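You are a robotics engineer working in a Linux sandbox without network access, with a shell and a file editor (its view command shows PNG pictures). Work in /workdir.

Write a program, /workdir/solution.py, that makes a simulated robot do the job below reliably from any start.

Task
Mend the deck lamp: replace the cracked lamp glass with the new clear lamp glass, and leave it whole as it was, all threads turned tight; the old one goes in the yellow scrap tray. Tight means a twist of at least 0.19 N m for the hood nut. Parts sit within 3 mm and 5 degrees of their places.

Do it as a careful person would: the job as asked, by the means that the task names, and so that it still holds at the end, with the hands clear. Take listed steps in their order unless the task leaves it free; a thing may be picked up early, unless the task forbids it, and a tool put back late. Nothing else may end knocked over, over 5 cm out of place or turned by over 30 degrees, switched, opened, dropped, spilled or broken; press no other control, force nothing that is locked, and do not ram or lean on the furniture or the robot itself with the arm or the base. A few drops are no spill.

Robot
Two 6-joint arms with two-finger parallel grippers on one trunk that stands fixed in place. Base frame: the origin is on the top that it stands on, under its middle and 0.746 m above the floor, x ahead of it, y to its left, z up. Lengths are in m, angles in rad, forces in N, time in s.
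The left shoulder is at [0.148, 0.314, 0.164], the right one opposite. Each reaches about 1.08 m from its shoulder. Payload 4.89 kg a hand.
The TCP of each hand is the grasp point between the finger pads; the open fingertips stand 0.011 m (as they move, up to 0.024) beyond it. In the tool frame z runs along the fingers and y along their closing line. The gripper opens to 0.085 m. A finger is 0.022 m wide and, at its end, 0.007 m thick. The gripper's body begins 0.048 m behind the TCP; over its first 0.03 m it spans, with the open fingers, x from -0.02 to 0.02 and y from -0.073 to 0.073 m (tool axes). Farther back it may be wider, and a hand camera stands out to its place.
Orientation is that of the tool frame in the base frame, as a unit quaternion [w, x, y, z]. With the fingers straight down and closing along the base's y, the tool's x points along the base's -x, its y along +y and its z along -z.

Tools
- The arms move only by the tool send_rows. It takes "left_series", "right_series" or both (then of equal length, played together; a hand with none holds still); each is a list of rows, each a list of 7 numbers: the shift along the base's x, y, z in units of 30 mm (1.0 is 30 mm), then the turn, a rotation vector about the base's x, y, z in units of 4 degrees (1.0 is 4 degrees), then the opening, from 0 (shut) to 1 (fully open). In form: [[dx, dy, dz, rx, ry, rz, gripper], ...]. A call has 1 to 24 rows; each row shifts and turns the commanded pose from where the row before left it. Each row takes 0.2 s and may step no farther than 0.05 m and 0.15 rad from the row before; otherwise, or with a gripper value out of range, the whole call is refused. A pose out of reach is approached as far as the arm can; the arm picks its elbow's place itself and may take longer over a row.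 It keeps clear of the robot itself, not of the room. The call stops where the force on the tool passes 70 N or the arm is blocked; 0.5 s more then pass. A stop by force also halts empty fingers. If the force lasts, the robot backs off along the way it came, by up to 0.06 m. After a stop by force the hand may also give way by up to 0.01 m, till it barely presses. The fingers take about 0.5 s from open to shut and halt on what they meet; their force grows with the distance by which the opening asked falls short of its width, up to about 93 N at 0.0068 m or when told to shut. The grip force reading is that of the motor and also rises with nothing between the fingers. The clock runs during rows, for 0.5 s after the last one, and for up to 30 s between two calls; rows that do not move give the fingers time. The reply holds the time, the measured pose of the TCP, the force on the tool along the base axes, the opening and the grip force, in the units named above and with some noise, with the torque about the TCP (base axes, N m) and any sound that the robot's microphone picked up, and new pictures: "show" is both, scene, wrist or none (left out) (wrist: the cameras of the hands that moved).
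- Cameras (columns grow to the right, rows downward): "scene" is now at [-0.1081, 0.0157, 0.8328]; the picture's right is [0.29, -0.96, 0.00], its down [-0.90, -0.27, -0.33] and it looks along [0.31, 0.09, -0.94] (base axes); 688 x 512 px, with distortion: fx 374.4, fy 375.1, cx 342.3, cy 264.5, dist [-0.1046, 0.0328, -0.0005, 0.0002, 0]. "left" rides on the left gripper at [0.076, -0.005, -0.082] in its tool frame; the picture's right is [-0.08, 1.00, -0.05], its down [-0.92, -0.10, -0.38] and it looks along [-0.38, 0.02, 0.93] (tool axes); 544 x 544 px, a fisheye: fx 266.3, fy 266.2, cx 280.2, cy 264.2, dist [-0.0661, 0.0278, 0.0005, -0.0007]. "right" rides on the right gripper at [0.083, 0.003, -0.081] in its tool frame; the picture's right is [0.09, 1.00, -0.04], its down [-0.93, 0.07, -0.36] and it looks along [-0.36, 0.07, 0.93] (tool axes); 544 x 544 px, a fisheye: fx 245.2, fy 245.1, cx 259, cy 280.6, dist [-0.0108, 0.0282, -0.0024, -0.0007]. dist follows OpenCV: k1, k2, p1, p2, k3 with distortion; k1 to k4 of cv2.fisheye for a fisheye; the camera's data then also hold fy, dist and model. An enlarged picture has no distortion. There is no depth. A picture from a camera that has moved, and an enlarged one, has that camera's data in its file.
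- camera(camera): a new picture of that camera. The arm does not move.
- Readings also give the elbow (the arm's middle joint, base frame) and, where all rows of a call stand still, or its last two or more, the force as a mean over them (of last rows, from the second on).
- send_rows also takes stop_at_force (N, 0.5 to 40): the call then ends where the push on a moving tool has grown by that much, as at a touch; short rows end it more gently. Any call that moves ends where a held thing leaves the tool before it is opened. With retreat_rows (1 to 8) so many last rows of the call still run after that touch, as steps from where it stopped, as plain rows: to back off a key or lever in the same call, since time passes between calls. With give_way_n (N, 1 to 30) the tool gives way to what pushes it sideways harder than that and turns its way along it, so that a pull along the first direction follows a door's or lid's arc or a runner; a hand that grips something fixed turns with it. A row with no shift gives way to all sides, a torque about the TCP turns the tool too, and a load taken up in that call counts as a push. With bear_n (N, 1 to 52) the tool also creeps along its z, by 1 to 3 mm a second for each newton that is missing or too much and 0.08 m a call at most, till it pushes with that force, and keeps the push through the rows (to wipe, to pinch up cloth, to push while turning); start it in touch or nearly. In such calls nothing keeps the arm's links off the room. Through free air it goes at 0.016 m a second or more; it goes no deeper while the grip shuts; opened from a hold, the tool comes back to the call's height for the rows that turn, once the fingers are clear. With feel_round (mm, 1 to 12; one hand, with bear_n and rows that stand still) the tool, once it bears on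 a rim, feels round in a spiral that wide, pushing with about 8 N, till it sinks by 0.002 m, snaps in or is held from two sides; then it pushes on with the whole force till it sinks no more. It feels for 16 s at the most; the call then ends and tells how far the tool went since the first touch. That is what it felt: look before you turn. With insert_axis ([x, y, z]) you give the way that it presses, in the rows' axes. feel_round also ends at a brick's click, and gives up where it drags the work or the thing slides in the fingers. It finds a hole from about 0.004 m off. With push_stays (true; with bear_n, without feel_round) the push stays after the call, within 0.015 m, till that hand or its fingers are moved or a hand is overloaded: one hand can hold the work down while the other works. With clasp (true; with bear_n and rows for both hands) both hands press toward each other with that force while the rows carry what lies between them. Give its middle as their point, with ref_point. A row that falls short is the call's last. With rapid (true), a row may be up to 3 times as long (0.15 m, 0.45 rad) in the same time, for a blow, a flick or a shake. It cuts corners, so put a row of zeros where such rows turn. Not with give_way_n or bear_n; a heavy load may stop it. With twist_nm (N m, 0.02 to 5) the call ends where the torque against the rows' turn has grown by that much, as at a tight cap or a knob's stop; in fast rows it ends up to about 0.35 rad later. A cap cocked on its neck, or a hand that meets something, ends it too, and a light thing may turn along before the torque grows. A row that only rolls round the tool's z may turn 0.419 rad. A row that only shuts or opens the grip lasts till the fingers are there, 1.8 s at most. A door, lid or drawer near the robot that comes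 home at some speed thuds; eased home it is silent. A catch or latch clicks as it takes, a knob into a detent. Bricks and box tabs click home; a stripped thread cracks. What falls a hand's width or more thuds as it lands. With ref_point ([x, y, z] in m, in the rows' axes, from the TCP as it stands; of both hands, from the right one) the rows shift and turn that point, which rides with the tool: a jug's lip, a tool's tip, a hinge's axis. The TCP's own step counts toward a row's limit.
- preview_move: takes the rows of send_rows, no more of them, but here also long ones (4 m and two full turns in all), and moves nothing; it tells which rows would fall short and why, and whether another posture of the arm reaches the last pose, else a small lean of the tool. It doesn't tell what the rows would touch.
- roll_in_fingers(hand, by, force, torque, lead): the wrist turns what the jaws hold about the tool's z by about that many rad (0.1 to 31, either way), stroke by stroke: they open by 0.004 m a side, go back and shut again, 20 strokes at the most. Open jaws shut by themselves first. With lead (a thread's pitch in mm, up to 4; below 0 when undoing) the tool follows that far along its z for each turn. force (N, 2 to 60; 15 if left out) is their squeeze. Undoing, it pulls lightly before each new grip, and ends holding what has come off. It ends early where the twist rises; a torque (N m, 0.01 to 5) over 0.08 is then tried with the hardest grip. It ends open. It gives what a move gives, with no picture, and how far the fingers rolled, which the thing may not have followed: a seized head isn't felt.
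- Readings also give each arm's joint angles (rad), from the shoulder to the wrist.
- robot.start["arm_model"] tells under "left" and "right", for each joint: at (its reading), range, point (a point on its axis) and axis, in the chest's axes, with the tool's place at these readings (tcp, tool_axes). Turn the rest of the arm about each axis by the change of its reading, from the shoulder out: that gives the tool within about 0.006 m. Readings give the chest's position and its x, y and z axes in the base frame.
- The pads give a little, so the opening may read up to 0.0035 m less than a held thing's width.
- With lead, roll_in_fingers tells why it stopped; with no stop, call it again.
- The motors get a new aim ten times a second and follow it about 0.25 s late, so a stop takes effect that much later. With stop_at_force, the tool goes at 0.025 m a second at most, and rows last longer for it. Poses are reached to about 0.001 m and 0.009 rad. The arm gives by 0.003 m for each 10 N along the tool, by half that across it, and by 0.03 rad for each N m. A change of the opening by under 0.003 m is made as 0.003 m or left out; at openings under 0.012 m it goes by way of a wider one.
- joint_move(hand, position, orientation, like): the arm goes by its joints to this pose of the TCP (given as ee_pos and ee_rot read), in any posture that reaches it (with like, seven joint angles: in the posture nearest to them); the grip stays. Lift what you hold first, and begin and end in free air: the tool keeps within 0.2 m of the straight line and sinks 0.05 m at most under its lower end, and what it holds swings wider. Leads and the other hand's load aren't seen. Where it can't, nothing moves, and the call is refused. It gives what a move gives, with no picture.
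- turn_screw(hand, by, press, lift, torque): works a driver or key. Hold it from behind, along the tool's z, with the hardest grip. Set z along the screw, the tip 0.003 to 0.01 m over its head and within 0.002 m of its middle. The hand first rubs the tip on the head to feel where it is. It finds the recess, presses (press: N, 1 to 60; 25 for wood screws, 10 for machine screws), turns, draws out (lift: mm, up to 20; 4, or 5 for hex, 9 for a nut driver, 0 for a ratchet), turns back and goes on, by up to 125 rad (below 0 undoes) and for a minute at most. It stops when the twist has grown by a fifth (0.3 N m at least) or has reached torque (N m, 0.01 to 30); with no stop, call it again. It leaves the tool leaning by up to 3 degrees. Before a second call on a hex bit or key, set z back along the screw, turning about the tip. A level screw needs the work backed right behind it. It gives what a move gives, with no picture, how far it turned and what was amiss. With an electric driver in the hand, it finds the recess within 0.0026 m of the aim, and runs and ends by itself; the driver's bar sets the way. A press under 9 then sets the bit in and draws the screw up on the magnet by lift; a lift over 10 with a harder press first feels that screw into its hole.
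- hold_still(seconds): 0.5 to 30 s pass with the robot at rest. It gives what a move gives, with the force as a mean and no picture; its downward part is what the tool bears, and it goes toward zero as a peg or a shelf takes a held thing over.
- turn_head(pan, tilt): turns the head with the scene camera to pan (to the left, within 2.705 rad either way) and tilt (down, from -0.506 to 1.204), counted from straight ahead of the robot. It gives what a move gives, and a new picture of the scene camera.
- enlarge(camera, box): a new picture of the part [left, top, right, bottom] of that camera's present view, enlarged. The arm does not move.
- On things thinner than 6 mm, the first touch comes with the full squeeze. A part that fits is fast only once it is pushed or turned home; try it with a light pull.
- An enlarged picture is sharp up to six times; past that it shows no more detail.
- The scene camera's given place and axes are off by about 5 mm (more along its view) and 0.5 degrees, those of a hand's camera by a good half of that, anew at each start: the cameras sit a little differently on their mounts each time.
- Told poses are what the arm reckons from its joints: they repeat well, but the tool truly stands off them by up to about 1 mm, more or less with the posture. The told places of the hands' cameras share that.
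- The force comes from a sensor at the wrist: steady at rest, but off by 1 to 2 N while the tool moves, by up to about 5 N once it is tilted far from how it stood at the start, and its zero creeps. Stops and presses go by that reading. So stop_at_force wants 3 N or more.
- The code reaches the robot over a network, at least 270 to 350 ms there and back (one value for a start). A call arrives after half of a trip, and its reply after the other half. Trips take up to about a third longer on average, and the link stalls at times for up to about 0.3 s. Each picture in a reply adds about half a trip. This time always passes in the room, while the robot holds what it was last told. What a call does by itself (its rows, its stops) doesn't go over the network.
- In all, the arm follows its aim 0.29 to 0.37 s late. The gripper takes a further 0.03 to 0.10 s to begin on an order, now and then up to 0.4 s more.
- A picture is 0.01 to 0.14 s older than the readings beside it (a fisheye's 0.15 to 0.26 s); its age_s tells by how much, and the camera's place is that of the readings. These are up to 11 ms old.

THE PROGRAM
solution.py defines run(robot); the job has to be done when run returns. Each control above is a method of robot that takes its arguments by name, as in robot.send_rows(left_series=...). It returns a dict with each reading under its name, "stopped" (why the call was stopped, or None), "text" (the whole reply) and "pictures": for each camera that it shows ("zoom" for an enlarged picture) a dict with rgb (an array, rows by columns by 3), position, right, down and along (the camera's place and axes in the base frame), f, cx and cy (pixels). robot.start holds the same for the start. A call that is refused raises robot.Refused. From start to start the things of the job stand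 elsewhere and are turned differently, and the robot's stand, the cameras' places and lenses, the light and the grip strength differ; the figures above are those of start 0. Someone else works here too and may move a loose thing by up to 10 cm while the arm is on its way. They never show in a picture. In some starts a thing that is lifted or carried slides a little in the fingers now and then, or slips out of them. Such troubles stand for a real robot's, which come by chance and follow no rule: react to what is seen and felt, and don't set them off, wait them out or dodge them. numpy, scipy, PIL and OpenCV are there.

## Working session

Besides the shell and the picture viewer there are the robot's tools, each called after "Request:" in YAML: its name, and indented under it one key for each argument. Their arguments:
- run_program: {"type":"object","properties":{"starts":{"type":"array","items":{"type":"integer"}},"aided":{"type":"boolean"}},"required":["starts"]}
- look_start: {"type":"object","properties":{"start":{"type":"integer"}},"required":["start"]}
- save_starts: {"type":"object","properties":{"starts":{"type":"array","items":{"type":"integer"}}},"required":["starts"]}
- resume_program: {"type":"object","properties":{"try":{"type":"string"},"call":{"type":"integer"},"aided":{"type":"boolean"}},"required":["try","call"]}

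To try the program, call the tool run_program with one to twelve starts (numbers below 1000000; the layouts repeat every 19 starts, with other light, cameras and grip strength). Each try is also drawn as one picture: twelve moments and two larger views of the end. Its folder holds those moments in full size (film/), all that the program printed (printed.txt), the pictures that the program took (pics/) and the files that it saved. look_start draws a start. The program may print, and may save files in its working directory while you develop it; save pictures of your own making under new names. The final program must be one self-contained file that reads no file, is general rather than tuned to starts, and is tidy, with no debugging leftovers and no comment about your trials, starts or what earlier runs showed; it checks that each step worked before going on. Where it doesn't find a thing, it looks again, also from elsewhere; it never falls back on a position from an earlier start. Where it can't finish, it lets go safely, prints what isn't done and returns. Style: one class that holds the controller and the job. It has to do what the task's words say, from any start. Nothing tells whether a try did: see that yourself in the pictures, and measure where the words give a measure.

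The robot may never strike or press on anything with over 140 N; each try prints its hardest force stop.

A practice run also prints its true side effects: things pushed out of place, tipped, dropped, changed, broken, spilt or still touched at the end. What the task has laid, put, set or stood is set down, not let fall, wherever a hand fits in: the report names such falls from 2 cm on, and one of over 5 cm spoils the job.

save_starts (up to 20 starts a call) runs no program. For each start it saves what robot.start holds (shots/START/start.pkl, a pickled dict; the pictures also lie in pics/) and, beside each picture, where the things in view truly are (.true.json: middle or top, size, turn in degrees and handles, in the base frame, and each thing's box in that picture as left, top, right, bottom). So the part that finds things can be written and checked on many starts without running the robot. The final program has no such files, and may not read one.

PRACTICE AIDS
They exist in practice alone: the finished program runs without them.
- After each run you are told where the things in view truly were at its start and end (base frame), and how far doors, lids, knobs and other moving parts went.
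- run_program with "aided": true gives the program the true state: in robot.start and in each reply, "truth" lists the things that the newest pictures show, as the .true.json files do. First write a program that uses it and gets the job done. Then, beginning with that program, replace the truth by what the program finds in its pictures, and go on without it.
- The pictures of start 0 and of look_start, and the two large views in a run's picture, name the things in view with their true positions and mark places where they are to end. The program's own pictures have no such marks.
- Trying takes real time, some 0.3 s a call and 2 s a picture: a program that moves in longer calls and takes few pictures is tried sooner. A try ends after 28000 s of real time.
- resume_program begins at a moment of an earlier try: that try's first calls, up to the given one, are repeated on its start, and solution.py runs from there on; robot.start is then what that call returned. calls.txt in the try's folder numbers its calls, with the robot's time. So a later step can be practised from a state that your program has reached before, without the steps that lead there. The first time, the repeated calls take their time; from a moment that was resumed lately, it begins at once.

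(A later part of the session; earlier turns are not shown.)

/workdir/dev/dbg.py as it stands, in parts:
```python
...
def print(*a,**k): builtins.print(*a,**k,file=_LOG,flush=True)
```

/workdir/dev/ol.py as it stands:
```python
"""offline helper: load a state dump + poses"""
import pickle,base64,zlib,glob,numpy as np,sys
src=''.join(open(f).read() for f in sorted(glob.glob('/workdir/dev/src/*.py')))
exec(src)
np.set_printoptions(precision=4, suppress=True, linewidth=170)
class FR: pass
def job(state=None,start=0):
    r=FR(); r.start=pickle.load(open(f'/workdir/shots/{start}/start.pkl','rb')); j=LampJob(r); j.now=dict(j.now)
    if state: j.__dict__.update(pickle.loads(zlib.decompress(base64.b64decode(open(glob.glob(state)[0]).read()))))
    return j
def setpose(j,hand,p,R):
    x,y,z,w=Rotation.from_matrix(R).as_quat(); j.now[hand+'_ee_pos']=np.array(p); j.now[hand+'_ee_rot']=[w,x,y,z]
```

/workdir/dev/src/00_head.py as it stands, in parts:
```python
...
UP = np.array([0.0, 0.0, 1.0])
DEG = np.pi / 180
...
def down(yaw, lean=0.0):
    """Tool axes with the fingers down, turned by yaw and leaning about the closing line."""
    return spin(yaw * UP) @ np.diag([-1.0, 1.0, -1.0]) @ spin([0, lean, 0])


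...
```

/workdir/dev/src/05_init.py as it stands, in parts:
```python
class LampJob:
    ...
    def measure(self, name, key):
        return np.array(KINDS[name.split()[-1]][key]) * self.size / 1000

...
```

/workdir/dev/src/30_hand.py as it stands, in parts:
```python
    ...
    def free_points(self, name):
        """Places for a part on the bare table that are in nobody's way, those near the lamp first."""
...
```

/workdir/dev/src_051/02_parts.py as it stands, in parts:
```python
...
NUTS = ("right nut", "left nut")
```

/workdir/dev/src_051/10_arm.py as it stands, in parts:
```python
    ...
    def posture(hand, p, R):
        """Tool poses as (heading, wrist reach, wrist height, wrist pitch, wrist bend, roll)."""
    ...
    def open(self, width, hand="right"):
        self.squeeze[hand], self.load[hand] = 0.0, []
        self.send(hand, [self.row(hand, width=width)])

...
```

```bash
cd /workdir/dev; cat > t79b.py <<'EOF'
exec(open('ol.py').read())
import time
def cands(j,name):
    height, lean = (.024, .96) if name in NUTS else (j.measure(name, "foot") + j.measure(name, "depth") + .008, 1.36)
    pts=j.free_points(name)
    poses = [(point + height * UP, down(yaw * DEG, lean)) for point in pts[:600:5] for yaw in range(0, 360, 30)]
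    postures = j.posture("right", np.array([p for p, _ in poses]), np.array([R for _, R in poses]))
    gaps = j.gaps("right", postures, width=j.measure(name, "width") + .01, load=[])
    gaps[:, 35:, 4 + len(j.walls)] = 1
    return pts,poses,postures,gaps.min((1,2))
j=job('../runs/053_start79/state_0299_fail.b64')
setpose(j,'right',*j.aim['right']); setpose(j,'left',*j.aim['left'])
pts,poses,postures,g=cands(j,'clear glass'); print(len(pts))
for i in np.flatnonzero(g>.015)[:50]: print(i,poses[i][0],i%12*30,g[i].round(3),postures[i])
for f in sorted(glob.glob('../runs/05[13]_start*/state_*_s9.b64')):
    j=job(f); setpose(j,'right',*j.aim['right']); setpose(j,'left',*j.aim['left'])
    o=f[8:20]
    for name in ('clear glass','left nut'):
        pts,poses,postures,g=cands(j,name); o+=f' {len(pts)} {(g>.03).sum()} {(g>.02).sum()} h>-.2: {((g>.02)&(postures[:,0]>-.2)).sum()} |'
    print(o)
EOF
python3 t79b.py
```

```text
633
27 [0.312  0.016  0.0631] 90 0.019 [ 1.0247  0.6814  0.0467  1.3254  2.1035 -0.1265]
39 [0.312  0.064  0.0631] 90 0.017 [ 1.058   0.7277  0.0468  1.33    2.0712 -0.1173]
70 [ 0.248  -0.288   0.0631] 300 0.019 [-0.6733  0.2625  0.0472  1.3449  1.2056  0.0819]
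94 [ 0.296  -0.288   0.0631] 300 0.024 [-0.5825  0.3127  0.047   1.3359  1.1171  0.1045]
117 [ 0.312  -0.288   0.0631] 270 0.019 [-0.9069  0.2115  0.0462  1.3055  0.9241  0.1623]
118 [ 0.312  -0.288   0.0631] 300 0.022 [-0.5574  0.3293  0.0469  1.3329  1.0928  0.1111]
129 [ 0.36   -0.256   0.0631] 270 0.034 [-0.6866  0.2461  0.0445  1.2453  0.7132  0.2499]
142 [ 0.264  -0.32    0.0631] 300 0.032 [-0.7212  0.2893  0.0473  1.3486  1.2522  0.0706]
155 [ 0.232  -0.336   0.0631] 330 0.015 [-0.4527  0.333   0.0475  1.3595  1.5015  0.0149]
165 [ 0.36   -0.272   0.0631] 270 0.038 [-0.73    0.2521  0.0449  1.2603  0.7544  0.2297]
166 [ 0.36   -0.272   0.0631] 300 0.015 [-0.4583  0.3754  0.0466  1.3189  0.9966  0.1389]
177 [ 0.344  -0.288   0.0631] 270 0.045 [-0.8117  0.2431  0.0456  1.284   0.8325  0.196 ]
178 [ 0.344  -0.288   0.0631] 300 0.019 [-0.5132  0.3622  0.0468  1.3272  1.0499  0.1231]
189 [ 0.328  -0.304   0.0631] 270 0.035 [-0.8964  0.2352  0.0462  1.3034  0.914   0.1657]
190 [ 0.328  -0.304   0.0631] 300 0.024 [-0.5711  0.3497  0.0469  1.3345  1.1061  0.1075]
201 [ 0.408  -0.24    0.0631] 270 0.022 [-0.5512  0.2883  0.0423  1.1829  0.5862  0.3281]
213 [ 0.424  -0.224   0.0631] 270 0.017 [-0.4858  0.2992  0.0406  1.141   0.5261  0.3773]
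237 [ 0.408  -0.256   0.0631] 270 0.025 [-0.5923  0.2935  0.0431  1.2048  0.6244  0.3015]
262 [ 0.232  -0.368   0.0631] 300 0.016 [-0.9055  0.2784  0.0475  1.3579  1.4323  0.0298]
263 [ 0.232  -0.368   0.0631] 330 0.02 [-0.5319  0.3376  0.0475  1.36    1.5789 -0.0017]
266 [ 0.248  -0.368   0.0631] 60 0.021 [ 0.3562  0.3499  0.0461  1.2999  2.2436 -0.1714]
274 [ 0.248  -0.368   0.0631] 300 0.021 [-0.8652  0.2938  0.0474  1.3566  1.3929  0.0385]
275 [ 0.248  -0.368   0.0631] 330 0.019 [-0.5102  0.3544  0.0475  1.36    1.5576  0.0028]
285 [ 0.328  -0.336   0.0631] 270 0.036 [-0.9672  0.2526  0.0465  1.3165  0.9824  0.1433]
286 [ 0.328  -0.336   0.0631] 300 0.029 [-0.6408  0.3593  0.0471  1.3419  1.1739  0.0898]
290 [ 0.264  -0.368   0.0631] 60 0.02 [ 0.3419  0.3628  0.046   1.2968  2.2574 -0.1763]
298 [ 0.264  -0.368   0.0631] 300 0.017 [-0.8281  0.3092  0.0474  1.355   1.3566  0.0466]
299 [ 0.264  -0.368   0.0631] 330 0.017 [-0.4902  0.3711  0.0475  1.3599  1.5381  0.007 ]
302 [ 0.28   -0.368   0.0631] 60 0.019 [ 0.3286  0.3758  0.0459  1.2938  2.2702 -0.181 ]
311 [ 0.28   -0.368   0.0631] 330 0.016 [-0.4717  0.3877  0.0475  1.3597  1.52    0.0109]
321 [ 0.408  -0.288   0.0631] 270 0.032 [-0.6698  0.3052  0.0443  1.2389  0.6972  0.2583]
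326 [ 0.248  -0.384   0.0631] 60 0.016 [ 0.3155  0.3383  0.0458  1.2908  2.2828 -0.1857]
335 [ 0.248  -0.384   0.0631] 330 0.022 [-0.5468  0.3575  0.0475  1.3599  1.5935 -0.0049]
362 [ 0.344  -0.352   0.0631] 60 0.016 [ 0.3168  0.4397  0.0458  1.2911  2.2815 -0.1852]
369 [ 0.344  -0.352   0.0631] 270 0.019 [-0.9536  0.2765  0.0464  1.3142  0.9692  0.1474]
370 [ 0.344  -0.352   0.0631] 300 0.016 [-0.6488  0.3807  0.0471  1.3427  1.1817  0.0878]
381 [ 0.456  -0.256   0.0631] 270 0.02 [-0.5207  0.3401  0.0416  1.1646  0.5581  0.3498]
419 [ 0.264  -0.4     0.0631] 330 0.023 [-0.5602  0.3777  0.0475  1.3599  1.6066 -0.0077]
428 [ 0.392  -0.336   0.0631] 240 0.028 [-1.0923  0.1688  0.0427  1.1926  0.6025  0.3164]
429 [ 0.392  -0.336   0.0631] 270 0.02 [-0.8064  0.3115  0.0456  1.2826  0.8274  0.198 ]
430 [ 0.392  -0.336   0.0631] 300 0.022 [-0.5539  0.423   0.0469  1.3325  1.0893  0.112 ]
443 [ 0.28   -0.4     0.0631] 330 0.021 [-0.5397  0.3941  0.0475  1.36    1.5865 -0.0034]
464 [ 0.424  -0.32    0.0631] 240 0.038 [-0.9291  0.1834  0.0376  1.0738  0.4543  0.4535]
465 [ 0.424  -0.32    0.0631] 270 0.028 [-0.711   0.3338  0.0447  1.254   0.7363  0.2383]
500 [ 0.376  -0.368   0.0631] 240 0.032 [-1.2243  0.1795  0.0446  1.2504  0.7266  0.2431]
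524 [ 0.36   -0.384   0.0631] 240 0.018 [-1.3197  0.1801  0.0455  1.2799  0.8175  0.202 ]
551 [ 0.264  -0.432   0.0631] 330 0.019 [-0.626   0.3867  0.0475  1.3589  1.6709 -0.0215]
584 [ 0.408  -0.368   0.0631] 240 0.048 [-1.0945  0.2044  0.0427  1.1938  0.6045  0.3149]
620 [ 0.44   -0.352   0.0631] 240 0.045 [-0.953   0.2175  0.0387  1.0961  0.4755  0.4286]
656 [ 0.36   -0.416   0.0631] 240 0.027 [-1.3531  0.2076  0.0458  1.2885  0.8496  0.1892]
051_start76/ 1157 10 18 h>-.2: 1 | 1157 17 35 h>-.2: 8 |
051_start79/ 633 12 40 h>-.2: 0 | 633 43 89 h>-.2: 7 |
051_start80/ 519 23 37 h>-.2: 6 | 519 59 97 h>-.2: 16 |
051_start81/ 907 0 0 h>-.2: 0 | 907 0 5 h>-.2: 0 |
051_start82/ 410 21 26 h>-.2: 3 | 410 49 77 h>-.2: 13 |
051_start83/ 1154 4 14 h>-.2: 0 | 1154 15 25 h>-.2: 1 |
051_start84/ 1021 19 42 h>-.2: 6 | 1021 34 86 h>-.2: 12 |
051_start86/ 379 6 19 h>-.2: 1 | 379 27 52 h>-.2: 7 |
051_start87/ 424 1 3 h>-.2: 0 | 424 6 17 h>-.2: 0 |
051_start88/ 585 73 103 h>-.2: 33 | 585 135 184 h>-.2: 69 |
051_start90/ 376 13 20 h>-.2: 1 | 376 21 41 h>-.2: 5 |
051_start92/ 475 17 28 h>-.2: 1 | 475 33 66 h>-.2: 16 |
053_start100 847 0 2 h>-.2: 0 | 847 2 4 h>-.2: 0 |
053_start71/ 402 8 20 h>-.2: 1 | 402 20 46 h>-.2: 3 |
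053_start74/ 867 46 65 h>-.2: 10 | 867 75 119 h>-.2: 22 |
053_start79/ 633 14 34 h>-.2: 2 | 633 36 76 h>-.2: 1 |
053_start82/ 410 25 29 h>-.2: 5 | 410 55 79 h>-.2: 14 |
053_start86/ 380 8 19 h>-.2: 1 | 380 27 54 h>-.2: 7 |
053_start93/ 842 35 55 h>-.2: 8 | 842 69 102 h>-.2: 13 |
053_start96/ 449 51 77 h>-.2: 19 | 449 95 154 h>-.2: 35 |
053_start97/ 304 12 23 h>-.2: 2 | 304 30 57 h>-.2: 5 |
053_start98/ 612 17 36 h>-.2: 0 | 612 48 88 h>-.2: 3 |
053_start99/ 665 32 46 h>-.2: 7 | 665 54 91 h>-.2: 14 |
```

```bash
cd /workdir/dev; cat > t79c.py <<'EOF'
exec(open('ol.py').read())
import time
def cands(j,name,gl):
    height, lean = (.024, .96) if name in NUTS else (j.measure(name, "foot") + j.measure(name, "depth") + .008, gl)
    points=j.free_points(name)[::3]+height*UP; out=[]
    for yaw in range(0,360,20):
        P=j.posture("right", points, down(yaw*DEG,lean))
        gaps = j.gaps("right", P, width=j.measure(name, "width") + .01, load=[])
        gaps[:, 35:, 4 + len(j.walls)] = 1
        room=np.minimum(gaps.min((1,2)),.03); i=room.argmax()
        if room[i]>.005: out.append(f'{yaw}:{room[i]*1000:.0f}({P[i,0]:.1f})')
    return ' '.join(out)
for f in sorted(glob.glob('../runs/05[13]_start*/state_*_s9.b64'))[:16]:
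    j=job(f); setpose(j,'right',*j.aim['right']); setpose(j,'left',*j.aim['left'])
    t=time.time(); print(f[8:20],cands(j,'clear glass',1.36)); print('      1.22  ',cands(j,'clear glass',1.22)); print('      nut  ',cands(j,'left nut',1.22),round(time.time()-t,1))
EOF
python3 t79c.py
```

```text
051_start76/ 20:8(-0.1) 40:24(0.2) 60:30(0.4) 80:12(0.6) 220:29(-1.5) 240:30(-1.2) 260:30(-0.7) 280:30(-0.4) 300:30(-0.6) 320:16(-0.7)
      1.22   20:8(-0.1) 40:30(0.2) 60:30(0.5) 80:5(0.6) 100:15(1.2) 120:5(1.3) 220:16(-1.5) 240:30(-1.2) 260:30(-1.0) 280:30(-0.4) 300:30(-0.7) 320:21(-0.4) 340:10(-0.7)
      nut   0:24(-0.5) 20:23(-0.0) 40:30(0.2) 60:25(0.4) 80:20(-0.5) 100:15(0.2) 120:18(0.1) 140:29(0.4) 160:14(0.5) 180:5(0.5) 240:30(-1.3) 260:30(-0.9) 280:30(-0.3) 300:30(-0.6) 320:30(-0.8) 340:25(-0.7) 2.8
051_start79/ 0:25(-0.5) 20:15(-0.4) 40:18(0.3) 60:19(0.4) 80:11(1.1) 100:11(1.1) 200:21(-1.8) 220:30(-1.5) 240:30(-1.1) 260:30(-0.8) 280:30(-0.7) 300:30(-0.7) 320:30(-0.6) 340:30(-0.6)
      1.22   0:26(-0.6) 20:18(0.6) 40:17(0.3) 60:21(0.4) 80:30(1.1) 100:18(1.1) 120:8(0.2) 140:6(0.6) 200:18(-1.7) 220:30(-1.2) 240:30(-1.0) 260:30(-0.8) 280:30(-0.7) 300:30(-0.6) 320:30(-0.6) 340:30(-0.6)
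      nut   0:29(-0.6) 20:13(-0.4) 40:15(0.3) 60:19(0.4) 80:30(1.0) 100:29(1.1) 120:16(-0.4) 140:24(0.4) 160:17(0.4) 180:25(-0.9) 200:30(-0.9) 220:30(-0.6) 240:30(-0.7) 260:30(-0.7) 280:30(-0.7) 300:30(-0.6) 320:30(-0.6) 340:30(-0.6) 1.5
051_start80/ 0:27(-0.1) 20:30(0.1) 40:30(0.2) 60:17(0.4) 80:12(0.7) 220:30(-1.4) 240:30(-1.0) 260:30(-0.7) 280:30(-0.8) 300:30(-0.6) 320:30(-0.4) 340:30(-0.2)
      1.22   0:30(-0.0) 20:30(0.1) 40:30(0.3) 60:24(0.4) 80:17(0.7) 100:12(1.1) 120:6(0.2) 220:30(-1.5) 240:30(-0.9) 260:30(-0.4) 280:30(-0.8) 300:30(-0.6) 320:30(-0.4) 340:30(-0.2)
      nut   0:30(-0.1) 20:30(0.0) 40:30(0.2) 60:19(0.4) 100:16(-0.1) 120:30(0.0) 140:27(0.3) 160:14(0.1) 180:11(-0.3) 200:23(-1.0) 220:30(-0.3) 240:30(-0.4) 260:30(-0.3) 280:30(-0.7) 300:30(-0.6) 320:30(-0.4) 340:30(-0.2) 1.4
051_start81/ 20:13(-0.0) 40:9(0.2) 200:17(-1.8) 220:17(-1.4) 280:21(-0.4)
      1.22   20:22(-0.1) 40:10(0.2) 200:18(-1.6) 220:23(-1.3) 260:27(-0.5) 280:23(-0.4) 300:6(-0.8) 320:8(-0.9)
      nut   0:8(-0.5) 20:18(-0.1) 40:21(0.1) 60:9(-0.5) 80:15(-0.4) 100:15(-0.4) 120:6(-0.1) 140:5(0.4) 200:13(-1.5) 220:28(-1.3) 240:6(-1.1) 260:22(-0.4) 280:24(-0.3) 300:14(-1.1) 320:17(-0.9) 340:11(-0.7) 2.1
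051_start82/ 0:16(-0.1) 20:30(0.1) 40:30(0.2) 60:15(0.3) 80:14(0.7) 100:8(1.1) 220:30(-1.3) 240:30(-0.9) 260:30(-0.9) 280:30(-0.7) 300:30(-0.7) 320:30(-0.4) 340:30(-0.3)
      1.22   0:26(-0.2) 20:30(0.1) 40:30(0.2) 60:24(0.4) 80:14(0.7) 100:18(1.1) 120:8(0.2) 220:30(-1.4) 240:30(-0.9) 260:30(-0.5) 280:30(-0.7) 300:30(-0.6) 320:30(-0.4) 340:30(-0.3)
      nut   0:30(-0.1) 20:30(0.0) 40:30(0.2) 60:13(0.3) 80:7(1.0) 100:14(0.2) 120:30(0.0) 140:23(0.2) 160:14(0.1) 200:13(-1.0) 220:30(-1.1) 240:30(-0.4) 260:30(-0.6) 280:30(-0.5) 300:30(-0.6) 320:30(-0.4) 340:30(-0.2) 1.0
051_start83/ 20:7(-0.1) 40:18(0.2) 60:11(0.3) 200:19(-1.8) 220:25(-1.6) 240:30(-1.4) 260:30(-0.8) 280:30(-0.8) 300:30(-0.8) 320:12(-0.7)
      1.22   20:8(-0.1) 40:18(0.1) 60:17(0.4) 200:18(-1.6) 220:24(-1.5) 240:30(-1.3) 260:30(-0.8) 280:30(-0.8) 300:29(-0.8) 320:13(-0.8)
      nut   0:18(-0.4) 20:24(-0.1) 40:19(0.0) 60:15(-0.5) 80:19(-0.5) 100:15(-0.1) 120:15(0.3) 140:23(0.4) 200:13(-1.5) 220:16(-1.5) 240:30(-1.3) 260:30(-0.9) 280:30(-0.7) 300:30(-0.9) 320:20(-0.6) 340:24(-0.7) 2.8
051_start84/ 0:19(-0.5) 20:20(0.1) 40:26(0.2) 60:17(0.3) 100:13(1.1) 200:23(-1.6) 220:30(-1.3) 240:30(-0.9) 260:30(-0.8) 280:30(-0.7) 300:30(-0.7) 320:27(-0.7) 340:27(-0.7)
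      1.22   0:20(-0.5) 20:20(0.1) 40:26(0.2) 60:25(0.4) 80:8(1.1) 100:20(1.2) 120:6(0.2) 140:6(0.6) 200:18(-1.6) 220:30(-1.5) 240:30(-0.9) 260:30(-0.8) 280:30(-0.7) 300:30(-0.7) 320:28(-0.7) 340:28(-0.7)
      nut   0:24(-0.6) 20:19(0.1) 40:27(0.2) 60:17(0.4) 80:28(1.0) 100:27(1.1) 120:22(0.2) 140:25(0.2) 160:15(-0.9) 180:22(-0.8) 200:30(-0.9) 220:30(-0.8) 240:30(-0.8) 260:30(-0.8) 280:30(-0.7) 300:30(-0.7) 320:30(-0.8) 340:30(-0.7) 2.6
051_start86/ 0:8(-0.1) 20:21(-0.1) 40:12(-0.1) 200:19(-1.8) 220:30(-1.3) 240:30(-1.3) 260:13(-1.2) 280:22(-1.0) 300:30(-0.8) 320:30(-0.5) 340:30(-0.3)
      1.22   0:21(-0.1) 20:30(-0.1) 40:21(0.0) 100:5(-0.2) 200:18(-1.9) 220:30(-1.4) 240:30(-1.2) 260:23(-1.2) 280:30(-1.0) 300:30(-0.8) 320:30(-0.5) 340:30(-0.3)
      nut   0:30(-0.3) 20:30(-0.2) 40:15(0.1) 60:14(-0.5) 80:22(-0.5) 100:30(-0.3) 120:30(-0.0) 140:17(-0.1) 180:8(-0.8) 200:30(-1.1) 220:30(-1.1) 240:30(-0.9) 260:30(-1.1) 280:30(-1.0) 300:30(-0.7) 320:30(-0.6) 340:30(-0.3) 0.9
051_start87/ 200:17(-1.8) 220:30(-1.6) 240:30(-1.4) 260:10(-1.4) 280:14(-1.0) 300:30(-0.7) 320:30(-0.6)
      1.22   40:21(0.0) 80:9(0.6) 200:18(-1.4) 220:26(-1.3) 240:30(-1.2) 260:18(-1.1) 280:24(-1.0) 300:30(-0.7) 320:30(-0.6)
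      nut   0:13(-0.2) 20:10(-0.1) 40:12(-0.0) 60:15(-0.5) 80:26(-0.6) 100:25(-0.4) 120:20(-0.0) 200:14(-1.3) 220:28(-1.2) 240:30(-1.1) 260:30(-1.1) 280:30(-1.1) 300:30(-0.8) 320:30(-0.6) 340:25(-0.4) 1.0
051_start88/ 0:30(-0.0) 20:30(0.2) 40:30(0.4) 60:30(0.5) 80:17(1.1) 220:30(-1.4) 240:30(-0.9) 260:30(-0.5) 280:30(-0.2) 300:30(-0.4) 320:30(-0.2) 340:30(-0.2)
      1.22   0:30(-0.0) 20:30(0.2) 40:30(0.4) 60:30(0.5) 80:24(1.1) 100:13(1.2) 120:7(0.2) 220:30(-1.1) 240:30(-0.9) 260:30(-0.5) 280:30(-0.0) 300:30(-0.4) 320:30(-0.2) 340:30(-0.2)
      nut   0:30(0.0) 20:30(0.2) 40:30(0.3) 60:27(0.5) 80:27(1.1) 100:25(1.2) 120:30(0.0) 140:30(0.3) 160:21(0.6) 180:15(-0.5) 200:30(-0.8) 220:30(-0.3) 240:30(-0.1) 260:30(-0.0) 280:30(0.1) 300:30(0.1) 320:30(-0.2) 340:30(-0.1) 1.4
051_start90/ 0:15(0.3) 20:22(-0.1) 40:23(0.0) 80:8(0.8) 220:30(-1.6) 240:30(-1.0) 260:30(-0.6) 280:29(-0.5) 300:26(-0.9) 320:30(-0.6) 340:30(-0.4)
      1.22   0:30(0.3) 20:30(-0.1) 40:29(0.1) 60:13(0.7) 80:14(0.8) 100:6(1.1) 220:30(-1.3) 240:30(-0.8) 260:30(-0.5) 280:30(-0.7) 300:30(-0.8) 320:30(-0.6) 340:30(-0.4)
      nut   0:30(-0.3) 20:30(-0.2) 40:19(0.0) 60:7(0.7) 80:11(0.7) 100:17(-0.1) 120:30(-0.1) 140:21(0.1) 160:14(0.1) 180:10(0.3) 200:8(-0.1) 220:30(-1.1) 240:30(-1.0) 260:30(-0.4) 280:30(-0.7) 300:30(-0.6) 320:30(-0.7) 340:30(-0.5) 1.0
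051_start92/ 0:8(0.1) 20:7(-0.0) 40:30(0.2) 60:23(0.4) 80:10(0.7) 220:30(-1.5) 240:30(-1.1) 260:30(-0.8) 280:30(-0.6) 300:30(-0.5) 320:30(-0.4) 340:23(-0.1)
      1.22   0:18(0.1) 20:22(0.3) 40:30(0.3) 60:30(0.5) 80:9(0.7) 220:29(-1.5) 240:30(-1.0) 260:30(-0.8) 280:30(-0.6) 300:30(-0.4) 320:30(-0.4) 340:28(-0.1)
      nut   0:30(-0.2) 20:30(0.2) 40:30(0.3) 60:26(0.4) 100:15(0.2) 120:30(0.0) 140:30(0.4) 160:20(0.4) 220:22(-1.2) 240:30(-1.1) 260:30(-0.4) 280:30(-0.7) 300:30(-0.5) 320:30(-0.2) 340:30(-0.2) 1.2
053_start100 0:5(-0.5) 200:22(-1.6) 220:30(-1.6) 240:7(-1.2) 300:17(-1.0) 320:17(-0.8) 340:17(-0.7)
      1.22   0:14(-0.5) 200:18(-1.8) 220:29(-1.5) 240:29(-1.2) 300:11(-1.0) 320:25(-0.8) 340:18(-0.7)
      nut   0:20(-0.5) 20:12(-0.3) 60:15(-0.5) 80:15(-0.2) 100:26(-0.2) 120:19(-0.1) 140:8(0.1) 200:14(-1.3) 220:28(-1.3) 240:30(-1.1) 260:14(-0.9) 300:12(-1.1) 320:28(-0.9) 340:24(-0.7) 2.2
053_start71/ 0:19(0.3) 20:27(-0.2) 40:23(0.1) 60:8(0.2) 220:30(-1.6) 240:30(-1.2) 260:30(-0.7) 280:30(-0.4) 300:16(-0.6) 320:27(-0.7) 340:27(-0.5)
      1.22   0:29(0.3) 20:30(-0.2) 40:22(0.0) 60:11(0.7) 80:8(0.9) 220:30(-1.2) 240:30(-0.8) 260:30(-0.4) 280:30(-0.3) 300:30(-0.6) 320:30(-0.7) 340:30(-0.5)
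      nut   0:30(-0.4) 20:30(-0.2) 40:19(0.0) 60:12(0.7) 80:10(-0.1) 100:19(-0.1) 120:19(0.2) 140:15(0.2) 160:11(0.2) 180:10(0.5) 200:8(-1.0) 220:28(-1.3) 240:30(-0.3) 260:30(-0.3) 280:30(-0.3) 300:30(-0.6) 320:30(-0.7) 340:30(-0.5) 1.0
053_start74/ 0:30(-0.3) 20:30(0.1) 40:30(0.2) 60:11(0.3) 80:8(0.7) 220:30(-1.3) 240:30(-0.9) 260:30(-0.9) 280:30(-0.8) 300:30(-0.6) 320:30(-0.5) 340:30(-0.3)
      1.22   0:30(-0.1) 20:30(0.1) 40:30(0.2) 60:13(0.3) 80:13(0.7) 100:5(-0.1) 120:6(0.2) 220:30(-1.2) 240:30(-0.9) 260:30(-0.4) 280:30(-0.8) 300:30(-0.5) 320:30(-0.5) 340:30(-0.3)
      nut   0:30(-0.1) 20:30(0.0) 40:30(0.1) 60:5(0.3) 80:15(-0.2) 100:21(-0.2) 120:30(0.0) 140:26(0.2) 160:14(0.3) 180:11(-0.3) 200:19(-0.9) 220:30(-0.3) 240:30(-0.3) 260:30(-0.4) 280:30(-0.7) 300:30(-0.6) 320:30(-0.4) 340:30(-0.3) 2.1
053_start79/ 0:23(-0.6) 20:12(-0.4) 40:20(0.3) 60:20(0.3) 80:11(1.1) 100:14(1.1) 200:14(-1.8) 220:30(-1.5) 240:30(-1.1) 260:30(-0.7) 280:30(-0.8) 300:30(-0.7) 320:30(-0.6) 340:26(-0.6)
      1.22   0:24(-0.6) 20:10(0.2) 40:20(0.3) 60:25(0.4) 80:26(1.1) 100:19(1.2) 120:8(0.2) 200:18(-1.8) 220:30(-1.5) 240:30(-1.0) 260:30(-0.7) 280:30(-0.8) 300:30(-0.6) 320:30(-0.6) 340:30(-0.6)
      nut   0:27(-0.6) 20:10(-0.4) 40:18(0.3) 60:19(0.4) 80:30(1.0) 100:30(1.1) 120:16(-0.5) 140:26(0.4) 160:17(0.3) 180:25(-0.9) 200:30(-0.9) 220:30(-1.1) 240:30(-0.7) 260:30(-1.0) 280:30(-0.7) 300:30(-0.7) 320:30(-0.7) 340:30(-0.7) 1.5
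```

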